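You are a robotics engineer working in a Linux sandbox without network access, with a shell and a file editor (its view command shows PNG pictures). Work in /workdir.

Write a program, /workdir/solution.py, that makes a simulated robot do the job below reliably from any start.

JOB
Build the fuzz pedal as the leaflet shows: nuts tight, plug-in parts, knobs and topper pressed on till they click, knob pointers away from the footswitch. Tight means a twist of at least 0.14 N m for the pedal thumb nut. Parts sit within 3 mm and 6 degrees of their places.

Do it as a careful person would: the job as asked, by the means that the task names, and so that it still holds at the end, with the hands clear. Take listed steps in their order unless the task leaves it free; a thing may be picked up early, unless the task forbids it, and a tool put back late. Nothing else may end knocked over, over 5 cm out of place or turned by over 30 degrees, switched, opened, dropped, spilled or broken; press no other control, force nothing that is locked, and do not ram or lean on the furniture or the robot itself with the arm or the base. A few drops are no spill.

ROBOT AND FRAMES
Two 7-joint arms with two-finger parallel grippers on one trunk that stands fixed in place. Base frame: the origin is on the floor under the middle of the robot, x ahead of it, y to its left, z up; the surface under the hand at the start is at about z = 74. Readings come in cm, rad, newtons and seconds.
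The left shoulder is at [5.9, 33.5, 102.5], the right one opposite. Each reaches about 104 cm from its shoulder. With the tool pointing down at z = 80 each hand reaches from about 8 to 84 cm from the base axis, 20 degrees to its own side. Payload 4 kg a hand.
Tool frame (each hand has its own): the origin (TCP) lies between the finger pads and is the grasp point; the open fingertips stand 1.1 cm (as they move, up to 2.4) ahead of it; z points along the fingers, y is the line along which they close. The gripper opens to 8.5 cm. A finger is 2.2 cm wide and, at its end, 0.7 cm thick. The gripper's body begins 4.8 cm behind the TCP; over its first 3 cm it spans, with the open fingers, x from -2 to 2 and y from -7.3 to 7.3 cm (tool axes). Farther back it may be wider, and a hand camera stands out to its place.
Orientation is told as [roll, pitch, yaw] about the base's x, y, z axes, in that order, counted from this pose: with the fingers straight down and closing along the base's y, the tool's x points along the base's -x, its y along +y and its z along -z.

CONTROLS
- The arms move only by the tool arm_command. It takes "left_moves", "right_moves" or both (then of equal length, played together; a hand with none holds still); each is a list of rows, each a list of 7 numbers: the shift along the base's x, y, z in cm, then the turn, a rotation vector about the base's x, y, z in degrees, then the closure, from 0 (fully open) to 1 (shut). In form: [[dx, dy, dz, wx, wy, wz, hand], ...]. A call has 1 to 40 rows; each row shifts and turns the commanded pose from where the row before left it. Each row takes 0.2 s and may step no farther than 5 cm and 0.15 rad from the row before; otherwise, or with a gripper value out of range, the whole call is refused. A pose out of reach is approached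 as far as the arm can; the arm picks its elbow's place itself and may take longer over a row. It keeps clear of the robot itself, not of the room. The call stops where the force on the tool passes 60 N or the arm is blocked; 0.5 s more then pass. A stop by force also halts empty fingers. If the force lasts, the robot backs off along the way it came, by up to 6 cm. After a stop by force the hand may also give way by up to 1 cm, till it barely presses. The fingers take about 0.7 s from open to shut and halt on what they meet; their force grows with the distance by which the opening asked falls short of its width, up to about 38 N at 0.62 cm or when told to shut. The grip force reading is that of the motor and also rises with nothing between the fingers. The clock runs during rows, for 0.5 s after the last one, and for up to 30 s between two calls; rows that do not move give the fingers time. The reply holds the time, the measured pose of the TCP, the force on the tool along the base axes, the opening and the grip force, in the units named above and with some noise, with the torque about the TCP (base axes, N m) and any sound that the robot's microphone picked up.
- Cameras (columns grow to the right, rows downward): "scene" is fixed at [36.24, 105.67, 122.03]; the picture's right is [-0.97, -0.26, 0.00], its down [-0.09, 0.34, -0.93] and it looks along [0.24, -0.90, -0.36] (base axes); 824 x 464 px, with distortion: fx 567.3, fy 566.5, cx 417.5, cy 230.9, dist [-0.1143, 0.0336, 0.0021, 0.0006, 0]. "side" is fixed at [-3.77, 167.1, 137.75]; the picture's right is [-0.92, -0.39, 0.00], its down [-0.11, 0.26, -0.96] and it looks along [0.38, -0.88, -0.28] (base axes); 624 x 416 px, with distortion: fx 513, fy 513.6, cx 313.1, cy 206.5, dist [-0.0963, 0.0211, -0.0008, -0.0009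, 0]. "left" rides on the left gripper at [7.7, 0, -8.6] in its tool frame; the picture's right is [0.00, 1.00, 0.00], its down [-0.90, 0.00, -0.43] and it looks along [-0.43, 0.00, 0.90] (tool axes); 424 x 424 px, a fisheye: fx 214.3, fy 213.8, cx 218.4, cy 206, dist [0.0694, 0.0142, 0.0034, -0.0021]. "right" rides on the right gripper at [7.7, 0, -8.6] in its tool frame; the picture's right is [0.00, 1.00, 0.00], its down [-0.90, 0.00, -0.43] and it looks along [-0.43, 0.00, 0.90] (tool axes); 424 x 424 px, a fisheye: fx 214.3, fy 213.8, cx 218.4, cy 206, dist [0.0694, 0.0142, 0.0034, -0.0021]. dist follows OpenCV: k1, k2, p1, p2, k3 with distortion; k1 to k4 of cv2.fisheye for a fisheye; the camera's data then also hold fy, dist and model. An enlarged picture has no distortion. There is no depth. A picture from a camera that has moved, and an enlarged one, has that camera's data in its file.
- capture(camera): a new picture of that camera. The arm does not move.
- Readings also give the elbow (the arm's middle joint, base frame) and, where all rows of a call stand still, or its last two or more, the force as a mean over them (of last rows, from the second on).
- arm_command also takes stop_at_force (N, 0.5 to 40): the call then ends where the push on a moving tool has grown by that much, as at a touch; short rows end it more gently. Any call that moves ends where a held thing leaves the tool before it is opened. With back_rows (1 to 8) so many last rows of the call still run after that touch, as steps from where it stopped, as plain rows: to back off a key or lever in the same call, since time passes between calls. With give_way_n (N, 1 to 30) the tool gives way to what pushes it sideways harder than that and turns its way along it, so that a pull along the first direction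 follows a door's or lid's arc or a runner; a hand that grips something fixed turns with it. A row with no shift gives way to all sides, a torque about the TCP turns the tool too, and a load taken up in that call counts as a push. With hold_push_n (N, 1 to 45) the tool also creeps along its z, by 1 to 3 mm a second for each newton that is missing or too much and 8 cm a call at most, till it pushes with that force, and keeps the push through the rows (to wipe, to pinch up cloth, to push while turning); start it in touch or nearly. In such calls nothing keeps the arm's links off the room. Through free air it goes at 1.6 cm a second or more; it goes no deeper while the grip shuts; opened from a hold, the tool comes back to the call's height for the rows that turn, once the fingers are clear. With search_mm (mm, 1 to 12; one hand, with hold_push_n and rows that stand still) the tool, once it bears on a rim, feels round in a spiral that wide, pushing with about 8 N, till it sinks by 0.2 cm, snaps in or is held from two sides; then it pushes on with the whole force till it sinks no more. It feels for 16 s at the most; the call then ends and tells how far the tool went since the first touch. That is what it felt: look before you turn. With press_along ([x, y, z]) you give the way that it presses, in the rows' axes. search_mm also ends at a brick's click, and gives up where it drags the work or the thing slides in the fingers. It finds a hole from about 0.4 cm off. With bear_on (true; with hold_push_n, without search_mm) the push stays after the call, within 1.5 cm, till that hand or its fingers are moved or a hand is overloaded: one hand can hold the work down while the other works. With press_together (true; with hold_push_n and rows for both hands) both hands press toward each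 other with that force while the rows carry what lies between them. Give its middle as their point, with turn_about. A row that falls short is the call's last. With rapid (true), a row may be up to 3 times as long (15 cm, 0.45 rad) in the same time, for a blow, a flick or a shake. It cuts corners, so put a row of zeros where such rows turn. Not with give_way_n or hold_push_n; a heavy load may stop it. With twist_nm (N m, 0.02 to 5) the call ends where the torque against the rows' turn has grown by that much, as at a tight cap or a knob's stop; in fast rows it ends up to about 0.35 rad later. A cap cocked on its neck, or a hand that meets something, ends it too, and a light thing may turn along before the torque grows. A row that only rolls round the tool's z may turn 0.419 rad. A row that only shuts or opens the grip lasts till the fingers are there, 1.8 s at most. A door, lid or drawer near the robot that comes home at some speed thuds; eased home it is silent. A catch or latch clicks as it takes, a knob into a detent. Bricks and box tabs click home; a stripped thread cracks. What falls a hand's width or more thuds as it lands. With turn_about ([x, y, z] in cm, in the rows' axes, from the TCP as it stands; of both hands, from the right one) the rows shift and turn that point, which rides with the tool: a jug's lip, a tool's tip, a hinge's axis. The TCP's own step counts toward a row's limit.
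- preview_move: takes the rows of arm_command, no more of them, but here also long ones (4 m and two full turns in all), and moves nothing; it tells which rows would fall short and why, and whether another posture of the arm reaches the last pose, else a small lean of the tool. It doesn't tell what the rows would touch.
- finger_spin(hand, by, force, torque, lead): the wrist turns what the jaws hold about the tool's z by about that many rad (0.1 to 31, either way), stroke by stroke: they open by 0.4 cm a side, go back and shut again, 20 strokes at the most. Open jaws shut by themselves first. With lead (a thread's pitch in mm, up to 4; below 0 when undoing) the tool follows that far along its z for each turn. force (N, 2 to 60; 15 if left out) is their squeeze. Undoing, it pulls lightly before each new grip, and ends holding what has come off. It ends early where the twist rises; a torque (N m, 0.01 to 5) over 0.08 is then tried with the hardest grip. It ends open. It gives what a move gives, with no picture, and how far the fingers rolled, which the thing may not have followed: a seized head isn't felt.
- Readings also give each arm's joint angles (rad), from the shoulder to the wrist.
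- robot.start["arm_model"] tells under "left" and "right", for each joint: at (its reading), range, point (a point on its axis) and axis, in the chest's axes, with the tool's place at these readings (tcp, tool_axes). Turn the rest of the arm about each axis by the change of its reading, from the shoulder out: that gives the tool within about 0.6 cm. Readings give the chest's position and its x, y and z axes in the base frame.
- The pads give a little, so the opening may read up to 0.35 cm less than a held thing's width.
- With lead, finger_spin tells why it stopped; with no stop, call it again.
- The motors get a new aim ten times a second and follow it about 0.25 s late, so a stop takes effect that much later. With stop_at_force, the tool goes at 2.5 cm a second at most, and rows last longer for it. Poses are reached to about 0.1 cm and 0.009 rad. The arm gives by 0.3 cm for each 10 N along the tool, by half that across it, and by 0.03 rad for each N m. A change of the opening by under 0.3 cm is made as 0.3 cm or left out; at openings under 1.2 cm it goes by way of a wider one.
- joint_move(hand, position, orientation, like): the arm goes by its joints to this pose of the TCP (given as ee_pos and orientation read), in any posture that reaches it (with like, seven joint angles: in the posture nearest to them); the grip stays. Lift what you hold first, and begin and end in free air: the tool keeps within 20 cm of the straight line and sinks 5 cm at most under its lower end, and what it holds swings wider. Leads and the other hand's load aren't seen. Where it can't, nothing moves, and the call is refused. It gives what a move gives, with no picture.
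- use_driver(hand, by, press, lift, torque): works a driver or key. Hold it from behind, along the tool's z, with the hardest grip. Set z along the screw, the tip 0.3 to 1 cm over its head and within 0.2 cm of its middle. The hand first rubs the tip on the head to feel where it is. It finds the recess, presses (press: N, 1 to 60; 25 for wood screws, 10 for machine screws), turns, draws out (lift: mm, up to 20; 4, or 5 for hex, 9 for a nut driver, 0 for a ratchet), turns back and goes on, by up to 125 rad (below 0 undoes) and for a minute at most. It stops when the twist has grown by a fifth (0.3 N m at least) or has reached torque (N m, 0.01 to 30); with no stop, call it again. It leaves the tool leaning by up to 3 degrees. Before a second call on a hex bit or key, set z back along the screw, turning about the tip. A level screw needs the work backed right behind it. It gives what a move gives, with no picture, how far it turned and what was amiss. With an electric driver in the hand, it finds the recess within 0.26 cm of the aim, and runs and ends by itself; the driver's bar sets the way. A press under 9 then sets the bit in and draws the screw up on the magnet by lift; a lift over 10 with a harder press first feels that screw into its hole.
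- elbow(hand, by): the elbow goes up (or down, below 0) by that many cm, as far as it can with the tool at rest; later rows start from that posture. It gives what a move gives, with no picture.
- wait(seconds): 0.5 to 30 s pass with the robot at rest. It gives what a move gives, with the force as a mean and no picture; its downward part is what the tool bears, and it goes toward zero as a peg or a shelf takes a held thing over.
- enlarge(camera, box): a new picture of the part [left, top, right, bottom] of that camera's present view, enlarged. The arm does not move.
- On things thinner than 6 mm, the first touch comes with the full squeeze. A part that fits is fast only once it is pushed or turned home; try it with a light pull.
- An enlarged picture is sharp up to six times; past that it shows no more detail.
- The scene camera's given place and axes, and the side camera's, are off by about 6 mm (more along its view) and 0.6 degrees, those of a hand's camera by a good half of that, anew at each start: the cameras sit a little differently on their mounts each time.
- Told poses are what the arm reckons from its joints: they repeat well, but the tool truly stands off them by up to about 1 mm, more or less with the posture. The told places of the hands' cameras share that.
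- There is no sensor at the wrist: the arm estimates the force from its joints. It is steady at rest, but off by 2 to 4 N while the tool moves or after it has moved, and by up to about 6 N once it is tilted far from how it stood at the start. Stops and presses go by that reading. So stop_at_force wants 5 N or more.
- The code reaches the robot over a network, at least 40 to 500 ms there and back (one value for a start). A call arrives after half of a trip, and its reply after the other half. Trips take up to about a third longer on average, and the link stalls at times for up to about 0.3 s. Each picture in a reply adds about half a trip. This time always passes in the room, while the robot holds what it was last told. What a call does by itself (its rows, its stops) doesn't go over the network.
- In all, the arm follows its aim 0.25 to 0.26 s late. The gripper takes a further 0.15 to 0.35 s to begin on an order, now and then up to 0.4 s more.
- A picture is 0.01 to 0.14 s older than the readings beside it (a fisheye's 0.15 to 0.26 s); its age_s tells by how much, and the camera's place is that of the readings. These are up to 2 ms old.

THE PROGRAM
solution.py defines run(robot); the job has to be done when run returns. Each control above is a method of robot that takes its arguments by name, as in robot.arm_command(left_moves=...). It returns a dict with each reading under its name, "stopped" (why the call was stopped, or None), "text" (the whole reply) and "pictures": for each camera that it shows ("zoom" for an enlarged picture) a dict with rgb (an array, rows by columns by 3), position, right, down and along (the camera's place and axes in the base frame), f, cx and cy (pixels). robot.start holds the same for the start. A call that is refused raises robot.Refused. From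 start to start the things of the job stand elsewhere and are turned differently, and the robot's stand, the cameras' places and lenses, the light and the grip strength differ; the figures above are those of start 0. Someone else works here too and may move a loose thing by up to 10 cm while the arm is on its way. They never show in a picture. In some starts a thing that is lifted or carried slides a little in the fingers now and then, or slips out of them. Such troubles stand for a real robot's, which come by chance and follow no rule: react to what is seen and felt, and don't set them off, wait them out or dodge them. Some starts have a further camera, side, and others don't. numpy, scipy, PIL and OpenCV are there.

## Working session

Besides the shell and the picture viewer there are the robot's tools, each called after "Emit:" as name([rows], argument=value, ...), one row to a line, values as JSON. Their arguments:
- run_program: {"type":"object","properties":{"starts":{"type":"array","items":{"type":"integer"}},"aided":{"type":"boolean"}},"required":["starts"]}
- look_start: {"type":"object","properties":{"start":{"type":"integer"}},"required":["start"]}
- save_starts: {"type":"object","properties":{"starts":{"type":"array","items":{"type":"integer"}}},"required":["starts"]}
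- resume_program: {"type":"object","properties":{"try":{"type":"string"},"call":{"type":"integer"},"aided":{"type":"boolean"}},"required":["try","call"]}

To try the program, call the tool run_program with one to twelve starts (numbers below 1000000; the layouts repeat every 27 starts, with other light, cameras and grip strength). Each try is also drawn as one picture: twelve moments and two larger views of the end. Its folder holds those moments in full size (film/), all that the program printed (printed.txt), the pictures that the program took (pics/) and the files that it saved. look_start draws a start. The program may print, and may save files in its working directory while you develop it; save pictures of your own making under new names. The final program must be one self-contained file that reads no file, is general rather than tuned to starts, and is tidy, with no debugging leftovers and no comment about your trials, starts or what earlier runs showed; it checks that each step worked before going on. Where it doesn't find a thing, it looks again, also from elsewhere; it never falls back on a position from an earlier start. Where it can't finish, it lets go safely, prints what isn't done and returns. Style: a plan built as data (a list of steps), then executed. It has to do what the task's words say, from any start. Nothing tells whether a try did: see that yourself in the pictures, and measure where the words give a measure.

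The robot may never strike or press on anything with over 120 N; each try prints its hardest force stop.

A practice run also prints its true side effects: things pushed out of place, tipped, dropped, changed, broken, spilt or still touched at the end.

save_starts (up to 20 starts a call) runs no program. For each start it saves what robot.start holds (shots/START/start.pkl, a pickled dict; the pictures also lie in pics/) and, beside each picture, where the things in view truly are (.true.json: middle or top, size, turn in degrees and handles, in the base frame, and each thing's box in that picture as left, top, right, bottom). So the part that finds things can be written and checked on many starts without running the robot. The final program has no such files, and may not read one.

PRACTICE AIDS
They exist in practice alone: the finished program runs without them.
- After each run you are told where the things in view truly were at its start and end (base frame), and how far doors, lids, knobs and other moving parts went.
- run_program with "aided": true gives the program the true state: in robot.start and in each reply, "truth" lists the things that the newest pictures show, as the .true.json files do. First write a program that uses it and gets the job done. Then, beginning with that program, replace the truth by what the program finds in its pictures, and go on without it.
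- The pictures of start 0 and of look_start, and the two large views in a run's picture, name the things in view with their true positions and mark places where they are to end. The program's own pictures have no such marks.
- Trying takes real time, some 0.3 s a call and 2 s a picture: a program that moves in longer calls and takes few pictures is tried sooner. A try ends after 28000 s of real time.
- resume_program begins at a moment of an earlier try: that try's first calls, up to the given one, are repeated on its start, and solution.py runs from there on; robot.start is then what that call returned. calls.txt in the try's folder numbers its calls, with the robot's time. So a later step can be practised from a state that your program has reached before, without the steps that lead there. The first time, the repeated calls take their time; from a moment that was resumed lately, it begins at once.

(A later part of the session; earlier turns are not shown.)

View /workdir/pics/a.png

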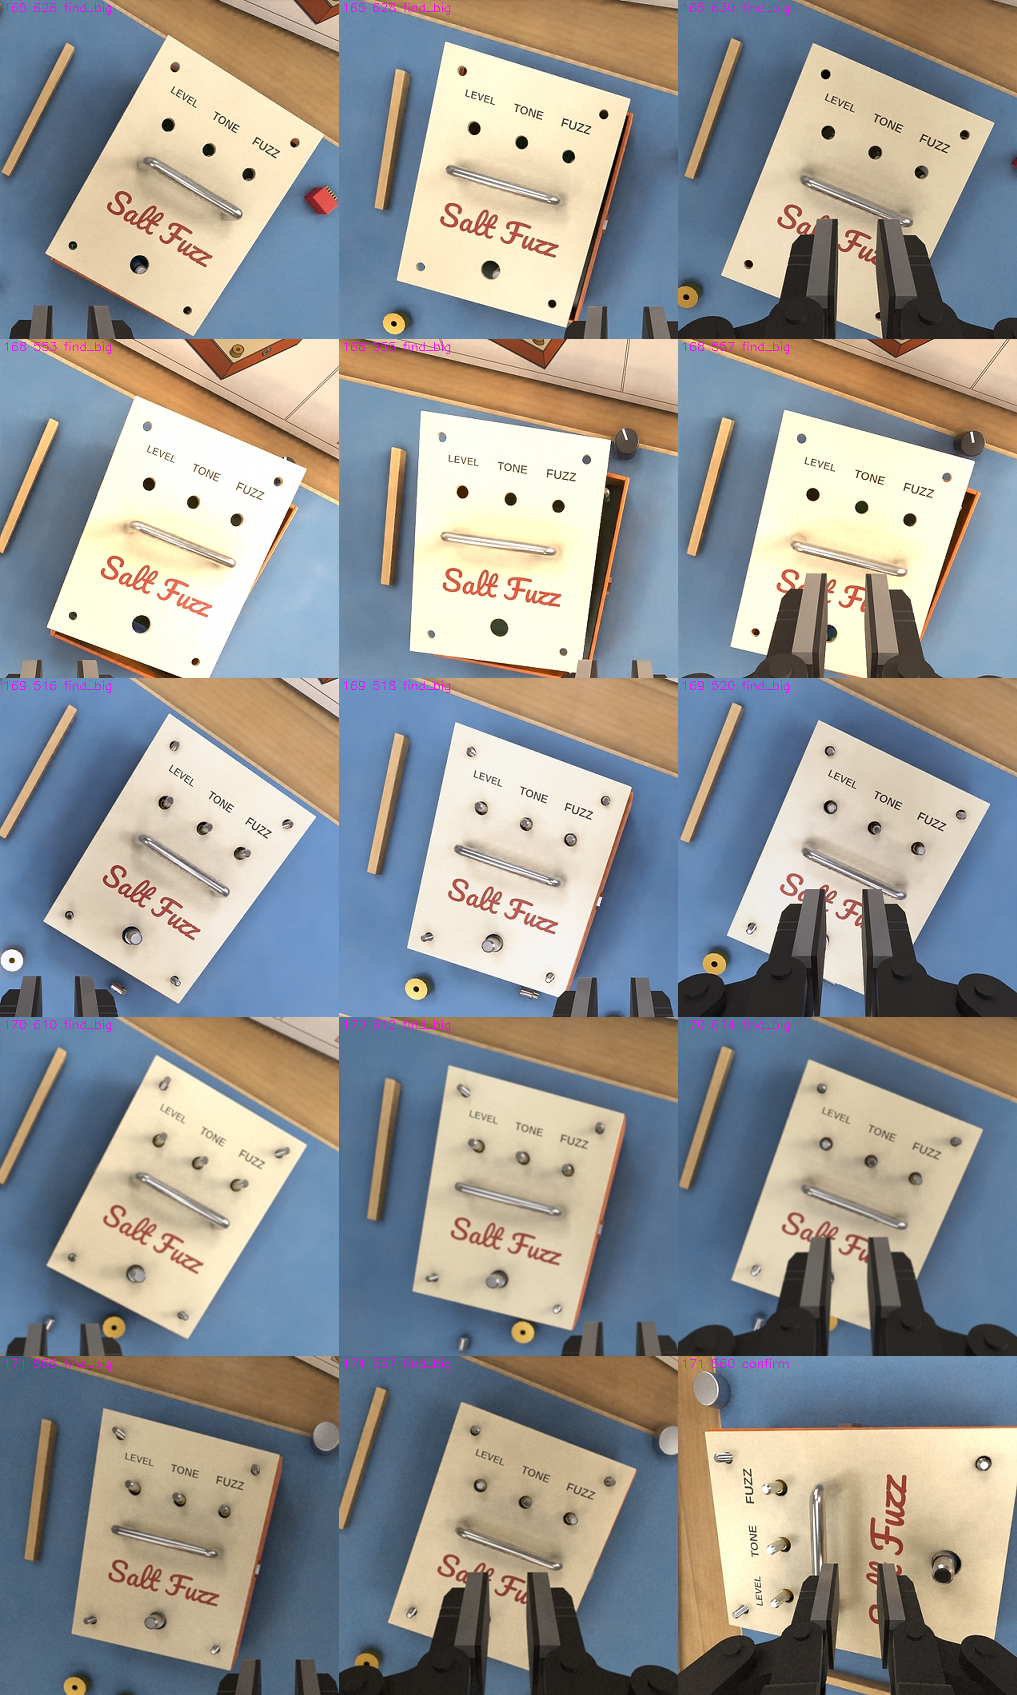

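```bash
cd /workdir && ls && wc -l src/*.py && cat build.py && cat t63.py && cat t56.py
```

```text
anch.pkl
build.py
cal
chk.py
d1.py
d2.py
dv.py
e1.py
e2.py
e3.py
e4.py
e5.py
e6.py
ed1.py
ed2.py
ed3.py
ed4.py
ed5.py
ed6.py
ed7.py
explib.py
fi.py
fi2.py
fin.py
full.py
fv.py
g.py
inhand.pkl
inhand_fits.pkl
insp.pkl
kin.py
lg.py
lib.py
m1.py
m2.py
m3.py
m4.py
m5.py
mem.txt
mk.py
mkres.py
mosaics.pkl
mounts.pkl
mx.py
o1.txt
o2.txt
off.py
pics
pr.py
r1.py
r2.py
rec.py
rect.py
ref.pkl
runs
shots
solution.py
src
src_024
src_025
src_027
src_028
src_029
src_031
start0
sv.py
t1.py
t10.py
t11.py
t12.py
t13.py
t14.py
t15.py
t16.py
t17.py
t18.py
t19.py
t2.py
t20.py
t21.py
t22.py
t23.py
t24.py
t25.py
t26.py
t27.py
t28.py
t29.py
t3.py
t30.py
t31.py
t32.py
t33.py
t34.py
t35.py
t36.py
t37.py
t38.py
t39.py
t4.py
t40.py
t41.py
t42.py
t43.py
t44.py
t45.py
t46.py
t47.py
t48.py
t49.py
t5.py
t50.py
t51.py
t52.py
t53.py
t54.py
t55.py
t56.py
t57.py
t58.py
t59.py
t6.py
t60.py
t61.py
t62.py
t63.py
t64.py
t65.py
t66.py
t67.py
t68.py
t69.py
t7.py
t8.py
t9.py
tile.py
tl.py
truth.py
    98 src/p00_head.py
   145 src/p10_shapes.py
   172 src/p15_models.py
   169 src/p20_fit.py
   118 src/p22_recognise.py
   134 src/p24_survey.py
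   282 src/p30_hands.py
   314 src/p40_bench.py
   285 src/p50_grasps.py
   194 src/p60_handler.py
   588 src/p70_builder.py
  2499 total
import glob,sys,os
def text(extra=None):
    t=''.join(open(f).read() for f in sorted(glob.glob('/workdir/src/p*.py')))
    return t
if __name__=='__main__':
    t=text()
    open('/workdir/lib.py','w').write(t)
    if len(sys.argv)>1:
        for a in sys.argv[1:]:
            if a!='final': t+='\n\n'+open(a).read()
        open('/workdir/solution.py','w').write(t.rstrip()+'\n')
from dv import *
from sv import bench_of
import time
ims=[]
for d,n,kind,st in (('031_start151',386,BOARD,'S386'),('031_start152',270,BOARD,'S270'),('031_start157',814,FACE,'S814'),('031_start157',842,FACE,'S842')):
    D='runs/'+d
    R=[r for r in iviews(D) if n-32<r['n']<=n]
    n0=[r['n'] for r in R if r['tag']=='photograph'][-10]
    B=bench_of(D,st,n0)
    V=[mk(r) for r in R if r['tag']=='find_big'][-3:]
    masks=colour_masks(mosaic(B.tiles)[0]);about=paint(np.zeros(EXTENT,np.uint8),at(B.mat.pose,lattice(1,0,1)*[19,50,0]),1)>0
    cover,T=best_patch(masks[kind.colours[0]]&about,PLATES[kind][0],np.arange(-90,90,5)*DEG,kind is FRAME)
    T=shifted(T,(B.mat.place[2]+PLATES[kind][1])*Z);middle=np.array([*T[:2,3],B.mat.place[2]+2])
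    t=time.time();r=find_tipped_plate(V,kind,T,middle)
    print(d,n,'cover %.2f'%cover,T[:3,3],'yaw',yaw_of(T[:3,0])/DEG,'score %.2f'%r.score,at(r.pose,SLABS[kind]*Z),(rotvec(r.pose)/DEG).round(1),'%.1fs'%(time.time()-t))
    ims+=[draw(v,[(kind.shape,r.pose)],1) for v in V]
tile(ims,'pics/a.png',3,1)
import sys,pickle,os
os.chdir('/tmp');sys.path.insert(0,'/workdir')
exec(open('/workdir/lib.py').read()+open('/workdir/rec.py').read())
class Fake:
    Refused=Exception
    def __init__(s,d):s.start=pickle.load(open(f'/workdir/runs/{d}/start.pkl','rb'))
def builder(d,i):
    b=Builder(Rig(Fake(d)));load_state(b,f'/workdir/runs/{d}/state{i}.pkl');return b
if __name__=='__main__':
  for d in('028_start15','028_start3'):
    b=builder(d,21);step=PLAN[20];seat=b.seat_of(step)
    _print(d,seat[:3,3],b.stretch(seat[:3,3]),[(t.kind.name,t.place) for t in b.bench.loose])
    th=[t for t in b.bench.loose if t.kind is NUT][0]
    P=Planner(b.bench,th);picks=P.picks(th.pose);seats=seat_poses(NUT,seat)
    m=P.transfer(picks,seats,straight_down);_print(m and m.cost)
    for az in range(0,360,30):
        ax=tool_axes(az*DEG,0);tool=pose(seat[:3,3]+.15*Z-ax@[0,0,tip_of(2.07)],ax)
        c=P.site(seat[:3,3]+.15*Z,ax,2.07,2.67)
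        _print(az,[[round(h.strain(shifted(tool,z*Z)),2) for z in(0,HOVER)] for h in b.rig.hands],[round(h.forearm(shifted(tool,HOVER*Z)[:3,3],-Z)[1],2) for h in b.rig.hands],None if c is None else c.min(1))
```

```bash
cd /workdir && cat src/p24_survey.py
```

```text
# ---------------------------------------------------------------------------- the bench seen from above

CELL = 0.1
CORNER, EXTENT = np.array([35.0, -75.0]), (800, 1500)
MAT_HALF, MAT_MARGIN, MAT_THICKNESS = (16, 38), 0.4, 1.1


def cells(points):
    """The row and column of the bench's maps under each point."""
    index = np.round((np.asarray(points)[..., :2] - CORNER) / CELL).astype(int)
    return index[..., 0].clip(0, EXTENT[0] - 1), index[..., 1].clip(0, EXTENT[1] - 1)


def paint(chart, points, value):
    """Fills the hull of the points on a map of the bench."""
    corners = np.round((points[:, 1::-1] - CORNER[::-1]) / CELL * 16).astype(np.int32)
    return cv2.fillConvexPoly(chart, cv2.convexHull(corners), value, cv2.LINE_8, 4)


def roof(chart, points):
    """Raises a map of heights to the sloping top of the points' hull."""
    under = np.nonzero(paint(np.zeros(EXTENT, np.uint8), points, 1))
    planes = np.array([plane / plane[2] for plane in ConvexHull(points).equations if plane[2] > 0.05])
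    tops = -(np.transpose(under) * CELL + CORNER) @ planes[:, :2].T - planes[:, 3]
    chart[under] = np.maximum(chart[under], tops.min(1))


def disc(radius):
    return cv2.getStructuringElement(cv2.MORPH_ELLIPSE, (2 * round(radius / CELL) + 1,) * 2)


class Tile:
    """One survey picture laid flat on the bench, with the places in it that stand out."""

    def __init__(self, view, middle, level):
        self.view, self.middle, self.level = view, np.array([*middle, level]), level
        rows, columns = cells([self.middle - 18, self.middle + 18])
        self.window = np.s_[rows[0]:rows[1], columns[0]:columns[1]]
        self.points = np.dstack([*(np.mgrid[self.window] * CELL + CORNER[:, None, None]),
                                 np.full(np.mgrid[self.window][0].shape, level)])
        uv = view.pixels(self.points)
        self.seen = view.shows(self.points.reshape(-1, 3), 1).reshape(uv.shape[:2])
        self.rgb = cv2.GaussianBlur(view.sample(uv, view.rgb), (0, 0), 1)
        self.image = view.sample(uv)

    @cached_property
    def contrast(self):
        """How far each place differs from the strips of bench both along and across it, from 0 to 1."""
        small = cv2.resize(self.image, None, fx=1 / 3, fy=1 / 3, interpolation=cv2.INTER_AREA)
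        backs = [cv2.resize(ndimage.median_filter(small, size), self.image.shape[1::-1]) for size in ((35, 1, 1), (1, 35, 1))]
        return np.minimum(np.min([np.linalg.norm(self.image - back, axis=2) for back in backs], 0) / 35, 1)

    def spots(self, things):
        """Small patches that stand out and have sharp edges all round, leaving out known things."""
        free = (self.seen & ~self.cover(things, 0.3)).astype(np.float32)
        gx, gy = (cv2.Sobel(self.image, cv2.CV_32F, *order, scale=1 / 8) for order in ((1, 0), (0, 1)))
        weight = free / ((gx ** 2 + gy ** 2).sum(2) + 8 ** 2)
        xx, xy, yy = (cv2.GaussianBlur((a * b).sum(2) * weight, (0, 0), 0.6 / CELL) for a, b in ((gx, gx), (gx, gy), (gy, gy)))
        all_round = (xx + yy) / 2 - np.hypot((xx - yy) / 2, xy)
        strength = np.sqrt(cv2.GaussianBlur(self.contrast * free, (0, 0), 0.45 / CELL)) * np.minimum(all_round / 0.16, 1)
        peaks = (strength >= cv2.dilate(strength, disc(0.9))) & (strength > 0.12)
        return [(float(strength[tuple(index)]), self.points[tuple(index)]) for index in np.argwhere(peaks)]

    def cover(self, things, margin):
        """Where the things hide the bench in this picture."""
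        chart, eye = np.zeros(EXTENT, np.uint8), self.view.eye
        for thing in things:
            for corners in thing.kind.shape.corners:
                rays = at(thing.pose, corners) - eye
                paint(chart, eye + rays * (self.level - eye[2]) / rays[:, 2:], 1)
        return cv2.dilate(chart[self.window], disc(margin)) > 0


def mosaic(tiles):
    """A map of the bench in colour, each place from the tile nearest to it, and which tile that is."""
    rgb, source, nearest = np.zeros((*EXTENT, 3), np.uint8), np.full(EXTENT, -1, np.int8), np.full(EXTENT, 99, np.float32)
    for number, tile in enumerate(tiles):
        distance = np.linalg.norm(tile.points - tile.middle, axis=2)
        better = tile.seen & (distance <= nearest[tile.window])
        rgb[tile.window][better], nearest[tile.window][better] = tile.rgb[better], distance[better]
        source[tile.window][better] = number
    return rgb, source


def best_patch(mask, half, yaws, hollow=False):
    """The place and turn at which a rectangle best covers a mask and no more, and how well."""
    coarse = 4
    mask = cv2.resize(mask.astype(np.float32), None, fx=1 / coarse, fy=1 / coarse, interpolation=cv2.INTER_AREA)
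    steps = np.arange(-int(np.hypot(*half) / CELL / coarse) - 5, int(np.hypot(*half) / CELL / coarse) + 6) * CELL * coarse
    grid, best = np.stack(np.meshgrid(steps, steps, indexing="ij"), -1), (-1, None)
    for yaw in yaws:
        outside = (abs(grid @ rot(yaw * Z)[:2, :2]) - half).max(-1)
        inner, outer = (abs(outside + 0.2) < 0.8, abs(outside - 2) < 0.7) if hollow else (outside < 0, abs(outside - 0.8) < 0.6)
        score = cv2.filter2D(mask, -1, (inner / inner.sum() - outer / outer.sum()).astype(np.float32),
                             borderType=cv2.BORDER_CONSTANT)
        if score.max() > best[0]:
            place = CORNER + (np.add(np.unravel_index(score.argmax(), score.shape), 0.375)) * coarse * CELL
            best = (float(score.max()), pose([*place, 0], rot(yaw * Z)))
    return best


def find_plate(views, kind, T):
    """Fits one of the big parts, which lies level somewhere near T, perhaps the other way round."""
    views = [v for v in views if len(v.outline(kind.shape, T)[0]) > 20]
    fits = [Fit(T, 0.0, 0)]
    for flip in [] if not views else [0] if kind.same else [0, np.pi]:
        poses = [pose(T[:3, 3], rot((flip + yaw) * Z) @ T[:3, :3]) for yaw in np.linspace(-6, 6, 11) * DEG]
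        start = scan(views, kind.shape, poses, lattice(1.2, 0, 0.1), 0.22)[0][1]
        slack = (1, 1, 0.3, 0.01, 0.01, 0.2)
        fits.append(fit(views, kind.shape, fit(views, kind.shape, start, 0.4, slack).pose, 0.12, slack))
    return max(fits, key=lambda result: result.score)


def find_tipped_plate(views, kind, T, middle):
    """Fits one of the big parts, turned much as in T, that may lie tipped and at any height near middle."""
    yaws = np.add.outer([0] if kind.same else [0, 180], [-8, -4, 0, 4, 8]).ravel() * DEG
    leans = [lean * DEG for lean in lattice(56, 0, 8) if np.linalg.norm(lean) < 60]
    turns = [rot(lean) @ rot(yaw * Z) @ T[:3, :3] for lean in leans for yaw in yaws]
    found = scan(views, kind.shape, [pose(middle - R @ (SLABS.get(kind, 2) * Z), R) for R in turns], lattice(2.8, 3.5, 0.35), 0.45)
    slack = (2, 2, 2, 0.5, 0.5, 0.5)
    fits = [refit(views, kind.shape, fit(views, kind.shape, start, 0.9, slack).pose, (0.25, 0.5), slack) for _, start in found[:8]]
    return max(fits, key=lambda result: result.score)


def find_mat(tiles, masks, level):
    half = np.subtract(MAT_HALF, MAT_MARGIN)
    _, T = best_patch(masks["blue"], half, np.arange(-20, 21, 2) * DEG)
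    corners = [(*(half * s), 0) for s in ((1, 1), (1, -1), (-1, -1), (-1, 1))]
    border = Shape(marks=[Stroke(a, b) for a, b in zip(corners, np.roll(corners, 1, 0))], step=0.5)
    T, views = shifted(T, level * Z), [tile.view for tile in tiles]
    start = scan(views, border, [turned(T, a * DEG * Z, T[:3, 3]) for a in np.arange(-1.5, 1.6, 0.25)], lattice(1.2, 0, 0.1), 0.15)
    return fit(views, border, start[0][1], 0.2, (1, 1, 0.05, 0.001, 0.001, 0.1))
```

```bash
cd /workdir && cat src/p40_bench.py
```

```text
# ---------------------------------------------------------------------------- what is where

TABLE_GUESS = 74.0
NEAR_TILES = [(59, 42), (80, 42), (80, 21), (59, 21), (59, 0), (80, 0), (59, -42), (80, -42), (80, -21), (59, -21)]
WIDER_SEARCH = [([], 0.5), ([(98, -35)], 0.5), ([], 0.2), ([(80, -60), (59, -60), (98, 35), (80, 60), (59, 60)], 0.2), ([], 0.1)]
LIKELY, SURE = 0.48, 0.57


@dataclass(eq=False)
class Thing:
    """A part or fixture. aligned is false while a knob's pointer or the module's pins have not been seen."""
    kind: Kind
    pose: np.ndarray
    aligned: bool = True
    score: float = 1.0

    @property
    def sure(self):
        return self.score >= SURE

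    @property
    def place(self):
        return self.pose[:3, 3]

    @property
    def solids(self):
        return [at(self.pose, corners) for corners in self.kind.shape.corners + PRONGS.get(self.kind, [])]

    @property
    def tipped(self):
        """Whether it is a big thing that does not lie level."""
        return self.kind not in SMALL_KINDS and angle(self.pose[:3, 2], Z) > 6 * DEG


@dataclass(eq=False)
class Spot:
    """A place in a survey picture that may hold a small part, with the share of each colour there.

    doubt is how much better than usual a part has to fit there to be believed.
    """
    strength: float
    place: np.ndarray
    eye: np.ndarray
    colours: dict
    doubt: float

    def promise(self, kinds):
        share = max(sum(self.colours[colour] for colour in kind.colours) if kind.colours else 1 for kind in kinds)
        return self.strength * min(1, 0.4 + 4 * share)


class Bench:
    """Keeps track of the parts, the pedal and whatever else is in the way, and looks for them."""

    def __init__(self, rig):
        self.rig = rig
        self.mat = Thing(MAT, pose([0, 0, TABLE_GUESS + MAT_THICKNESS]))
        self.pedal, self.built, self.astray = None, [(BASE, np.eye(4))], False
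        self.loose, self.fixtures, self.tiles, self.examined = [], [], [], []
        self.ready, self.familiar, self.clutter = {}, [], np.zeros(EXTENT, np.float32)

    @property
    def in_pedal(self):
        return [] if self.pedal is None else [Thing(kind, self.pedal @ seat) for kind, seat in self.built]

    @property
    def lid(self):
        """The pedal's topmost plate so far."""
        return [kind for kind, _ in self.built if kind in SLABS][-1]

    @property
    def things(self):
        return self.loose + self.fixtures + self.in_pedal

    @property
    def table(self):
        return self.mat.place[2] - MAT_THICKNESS

    def support(self, place):
        """The height of what a small part lies on at a place: the topmost plate there, else the mat or the table."""
        levels = [self.table + MAT_THICKNESS * (abs(at(inv(self.mat.pose), place)[:2]) < MAT_HALF).all()]
        for thing in self.things:
            if thing.kind in SLABS and (abs(at(inv(thing.pose), place)[:2]) < PLATES[thing.kind][0]).all():
                levels.append(thing.place[2] + SLABS[thing.kind])
        return max(levels)

    def floor(self, place):
        """About the same, for a place that is only roughly known."""
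        support = self.support(place)
        return support if support > self.mat.place[2] + 0.1 else self.table + 0.8

    def heights(self, things):
        """A map of how high the given things, the mat and the clutter stand on the bench."""
        chart = np.full(EXTENT, self.table, np.float32)
        solids = [solid for thing in things + [self.mat] if not thing.tipped for solid in thing.solids]
        for solid in sorted(solids, key=lambda points: points[:, 2].max()):
            paint(chart, solid, float(solid[:, 2].max()))
        for solid in (solid for thing in things if thing.tipped for solid in thing.solids):
            roof(chart, solid)
        return np.maximum(chart, self.clutter + np.float32(self.table))

    # Pictures.

    def nearer_hand(self, place):
        return min(self.rig.hands, key=lambda hand: np.linalg.norm(hand.shoulder - place))

    def picture(self, hand, points, margin, ignore=()):
        """An enlarged picture of some places that knows which things stand before them."""
        view, points = hand.look(points, margin), np.atleast_2d(points)
        probes = points if len(points) > 1 else points + lattice(margin, 0, margin / 3)
        if hand.load:
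            view.screens.append((hand.load.kind.shape, view.tool @ hand.load.held))
        for thing in self.things:
            back = inv(thing.pose)
            if thing not in ignore and thing.kind not in ignore:
                if thing.kind.shape.hides(at(back, probes), at(back, view.eye), 0).any():
                    view.screens.append((thing.kind.shape, thing.pose))
        return view

    def pictures(self, hand, points, margin, eyes, ignore=()):
        """Pictures from several sides; the eyes are counted outward, leftward and upward from the places."""
        middle = np.atleast_2d(points).mean(0)
        outward = rot(yaw_of(middle - hand.shoulder) * Z)
        views = []
        for eye in eyes:
            hand.travel(hand.viewpoint(middle, middle + outward @ eye))
            views.append(self.picture(hand, points, margin, ignore))
        return views

    # The whole bench.

    def photograph(self, middles):
        for middle in middles:
            place = np.array([*middle, self.mat.place[2] + 0.2])
            hand = self.rig.hands[0 if middle[1] >= 0 else 1]
            hand.travel(hand.viewpoint(place, place + [-2, 0, 32]))
            self.tiles.append(Tile(hand.look(place + lattice(12.5, 0, 12.5)), middle, place[2]))

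    def survey(self):
        """Looks over the bench and finds the mat, the pedal and the big parts."""
        self.tiles, self.examined = [], []
        self.photograph(NEAR_TILES)
        masks, first = colour_masks(mosaic(self.tiles)[0]), self.pedal is None
        if first:
            self.mat.pose, self.fixtures = find_mat(self.tiles, masks, self.mat.place[2]).pose, []
        about_mat = paint(np.zeros(EXTENT, np.uint8), at(self.mat.pose, lattice(1, 0, 1) * [19, 50, 0]), 1) > 0
        *covered, topmost = (kind for kind, _ in self.built if kind in PLATES)
        self.loose = [thing for thing in self.loose if thing.kind not in PLATES]
        for kind in PLATES:
            if kind not in covered and (first or kind is not HOLDER):
                T = self.find_big(kind, masks[kind.colours[0]] & about_mat, PLATES[BASE if kind is topmost else kind][1])
                if T is not None and kind is topmost:
                    self.pedal, self.astray = level(T) if first else nearest_alike(BASE, level(T), self.pedal), False
                elif T is not None:
                    (self.fixtures if kind is HOLDER else self.loose).append(Thing(kind, T))
                    if kind in RESTS and (first or kind not in self.ready):
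                        self.fixtures.append(Thing(RESTS[kind], level(shifted(T, (self.mat.place[2] - T[2, 3]) * Z))))
                    self.ready.setdefault(kind, shifted(T, 0.15 * Z))
        if self.astray or self.pedal is None:
            raise Trouble("the pedal is not to be seen")

    def find_big(self, kind, mask, height):
        """The pose of a big part of the mask's colour, or None; it is looked at closely unless it lies as usual."""
        cover, T = best_patch(mask, PLATES[kind][0], np.arange(-90, 90, 5) * DEG, kind is FRAME)
        T = shifted(T, (self.mat.place[2] + height) * Z)
        found = find_plate([tile.view for tile in self.tiles], kind, T)
        if found.score < 0.55 and cover > 0.2 and kind not in (BASE, HOLDER):
            middle = np.array([*T[:2, 3], self.mat.place[2] + 2])
            views = self.pictures(self.nearer_hand(middle), middle, 13, [(-3, 8, 30), (-3, -8, 30), (5, 0, 30)], list(PLATES))
            found = max(found, find_tipped_plate(views, kind, T, middle), key=lambda result: result.score)
        return found.pose if found.score > 0.4 else None

    def strangers(self):
        """The map of what is neither mat nor table nor a known thing."""
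        rgb, source = mosaic(self.tiles)
        masks = colour_masks(rgb)
        strange = (source >= 0) & ~(masks["wood"] | masks["gold"])
        for number, tile in enumerate(self.tiles):
            strange[tile.window] &= ~(tile.cover(self.things, 0.6) & (source[tile.window] == number))
        strange = paint(strange.astype(np.uint8), at(self.mat.pose, lattice(1, 0, 1) * [16.5, 38.5, 0]), 0)
        strange[:cells(self.mat.place - (MAT_HALF[0] + 2) * X)[0]] = 0
        return strange

    def map_clutter(self):
        """Takes whatever is strange to rise steeply from its rim."""
        strange = cv2.morphologyEx(self.strangers(), cv2.MORPH_OPEN, disc(0.15))
        strange = ndimage.binary_fill_holes(cv2.morphologyEx(strange, cv2.MORPH_CLOSE, disc(0.5))).astype(np.uint8)
        depth = cv2.distanceTransform(strange, cv2.DIST_L2, 3) * CELL
        self.clutter = np.where(strange, 0.8 + 2.5 * depth, 0).astype(np.float32)

    def spots(self, on_plates):
        """Places that may hold a small part; familiar ones, and those on other things or off the table, count for less."""
        known = [fittings(t) if on_plates and t.kind in SLABS else t for t in self.things
                 if not on_plates or t.kind not in RESTS.values()]
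        strange = ndimage.binary_fill_holes(cv2.dilate(self.strangers(), disc(0.4)))
        pieces, _ = ndimage.label(strange)
        long = np.array([False] + [max(s.stop - s.start for s in box) * CELL > 7 for box in ndimage.find_objects(pieces)])[pieces]
        broad = long & (cv2.morphologyEx(strange.astype(np.uint8), cv2.MORPH_OPEN, disc(2.6)) > 0)
        found = []
        for tile in self.tiles:
            for strength, place in tile.spots(known):
                beyond = np.linalg.norm(place - tile.middle) - min(np.linalg.norm(place - t.middle) for t in self.tiles)
                on_mat = at(inv(self.mat.pose), place)[:2]
                corner, off_table = np.linalg.norm(abs(on_mat) - MAT_HALF) < 1.3, on_mat[0] < -MAT_HALF[0] - 4.5
                familiar = any(np.linalg.norm(place - other) < 0.7 for other in self.familiar)
                odds = 4 if broad[cells(place)] or off_table else 3 if familiar else 1.6 if corner or long[cells(place)] else 1
                around = colour_masks(tile.view.sample(tile.view.pixels(place + lattice(0.6, 0, 0.1)), tile.view.rgb))
                found.append(Spot(strength / odds / (1 + beyond / 15), place, tile.view.eye,
                                  {colour: mask.mean() for colour, mask in around.items()}, 0.06 * (odds > 1) + 0.06 * familiar))
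        return found

    # Small parts.

    def examine(self, place, kinds=SMALL_KINDS, hand=None, height=None, doubt=0.0):
        """Looks closely at a place from three sides and notes the small part that lies there, if any."""
        place = np.array([*place[:2], height or self.floor(place) + 0.5])
        eyes = [(-3, 7, 21), (-3, -7, 21), (6, 0, 21)]
        views = self.pictures(hand or self.nearer_hand(place), place, 2.8, eyes, ignore=SMALL_KINDS)
        fits = recognise(views, place, kinds)
        if not fits or fits[0][1].score - doubt < LIKELY or not self.has_room(*fits[0]):
            return None
        kind, result = fits[0]
        thing = Thing(kind, self.at_rest(views, kind, result.pose), score=result.score - doubt)
        if kind is MODULE:
            thing.aligned = hint_share(views, kind, thing.pose) > 0.55
        if kind in KNOBS:
            turn = pointer_of(views, thing.pose)
            thing.aligned = turn is not None and thing.pose[2, 2] > 0.95
            thing.pose = thing.pose @ pose(axes=rot((turn or 0) * Z))
        self.loose = [t for t in self.loose if t.kind in PLATES or gap(t.pose, thing.pose) > 0.9] + [thing]
        return thing

    def has_room(self, kind, result):
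        """Whether a loose part can be as fitted: not sunk into a plate, nor afloat, nor where a part is built in."""
        T, points = result.pose, at(result.pose, kind.hull)
        afloat = (points[:, 2] - self.heights(self.things)[cells(points)]).min() > 0.6 and result.score < 0.7
        sunk = T[2, 3] < self.floor(T[:3, 3]) - 0.5
        return not afloat and not sunk and all(t.kind in PLATES or gap(t.pose, T) > 0.9 for t in self.in_pedal)

    def at_rest(self, views, kind, T):
        """Sets a fitted part square on the mat or the table if it is nearly so."""
        upward = T[2, :3]
        axis = int(abs(upward).argmax())
        ideal = np.sign(upward[axis]) * np.eye(3)[axis]
        if kind.round and abs(upward[2]) < 0.7:
            ideal = unit(flat(upward))
        if angle(upward, ideal) > (8 if kind.round else 5) * DEG:
            return T
        square = T @ pose(axes=rot(turn_between(ideal, upward)))
        sunk = self.support(T[:3, 3]) - at(square, kind.shape.skin)[:, 2].min()
        square = shifted(square, sunk * (abs(sunk) < 0.45) * Z)
        return fit(views, kind.shape, square, 0.1, (0.3, 0.3, 0.001, 0.0001, 0.0001, 0.1)).pose

    def lacking(self, wanted, kinds=SMALL_KINDS, surely=False):
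        found = [thing.kind for thing in self.loose if thing.sure or not surely]
        return [kind for kind in kinds if wanted.count(kind) > found.count(kind)]

    def search(self, wanted, least, on_plates):
        """Examines the spots of at least the given promise till no wanted small part is lacking."""
        spots, misses = self.spots(on_plates), 0
        while (lacking := self.lacking(wanted, surely=True)) and spots and misses < 8:
            spot = max(spots, key=lambda each: each.promise(lacking))
            if spot.promise(lacking) < least:
                break
            spots.remove(spot)
            explained = any(t.kind.shape.hides(at(inv(t.pose), [spot.place]), at(inv(t.pose), spot.eye), 0.4)[0]
                            for t in self.loose if t.kind not in PLATES)
            if not explained and all(np.linalg.norm(spot.place - other) > 1.5 for other in self.examined):
                found = None
                with suppress(OutOfReach):
                    found = self.examine(spot.place, doubt=spot.doubt)
                if not found or np.linalg.norm(flat(found.place - spot.place)) > 0.5:
                    self.examined.append(spot.place)
                misses += not (found and found.sure)
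        return not lacking

    def take_stock(self, wanted):
        """Finds the parts that are wanted, looking farther out if need be."""
        begun = self.pedal is not None
        self.survey()
        for middles, least in WIDER_SEARCH:
            self.photograph(middles)
            if self.search(wanted, least, on_plates=begun):
                break
        for thing in [thing for thing in self.loose if not thing.sure]:
            if sum(t.kind is thing.kind and t.score > thing.score for t in self.loose) >= wanted.count(thing.kind):
                self.loose.remove(thing)
        for thing in self.loose:
            thing.score = max(thing.score, SURE)
        if not self.familiar and not self.lacking(wanted):
            self.familiar = [spot.place for spot in self.spots(on_plates=True)]
        self.map_clutter()


def fittings(thing):
    """What stands on a plate, and the plate's rim and holes."""
    (x, y), top = PLATES[thing.kind][0], SLABS[thing.kind]
    solids = [solid for solid in thing.kind.shape.solid if solid.skin(99)[:, 2].max() > top + 0.01]
    solids += [Cone(mark.radius, top - 0.1, top, mark.middle[:2]) for mark in thing.kind.shape.drawn if isinstance(mark, Ring)]
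    solids += [Box((a * x, a * (x - 0.1)), (b * y, b * (y - 0.1)), (top - 0.1, top)) for a in (-1, 1) for b in (-1, 1)]
    return Thing(Kind("fittings", Shape(bulk=solids), ()), thing.pose)


def nearest_alike(kind, T, reference, pointer=False):
    """Of the poses in which a part looks the same as in T, the one turned least from the reference.

    A knob counts as round unless its pointer matters.
    """
    alike = [T] + [T @ pose(axes=rot(np.pi * axis)) for axis in kind.same]
    if kind.round and not (pointer and kind in KNOBS):
        alike = [pose(A[:3, 3], rot(turn_between(reference[:3, 2], A[:3, 2])) @ reference[:3, :3]) for A in alike]
    return max(alike, key=lambda A: np.trace(A[:3, :3].T @ reference[:3, :3]))
```

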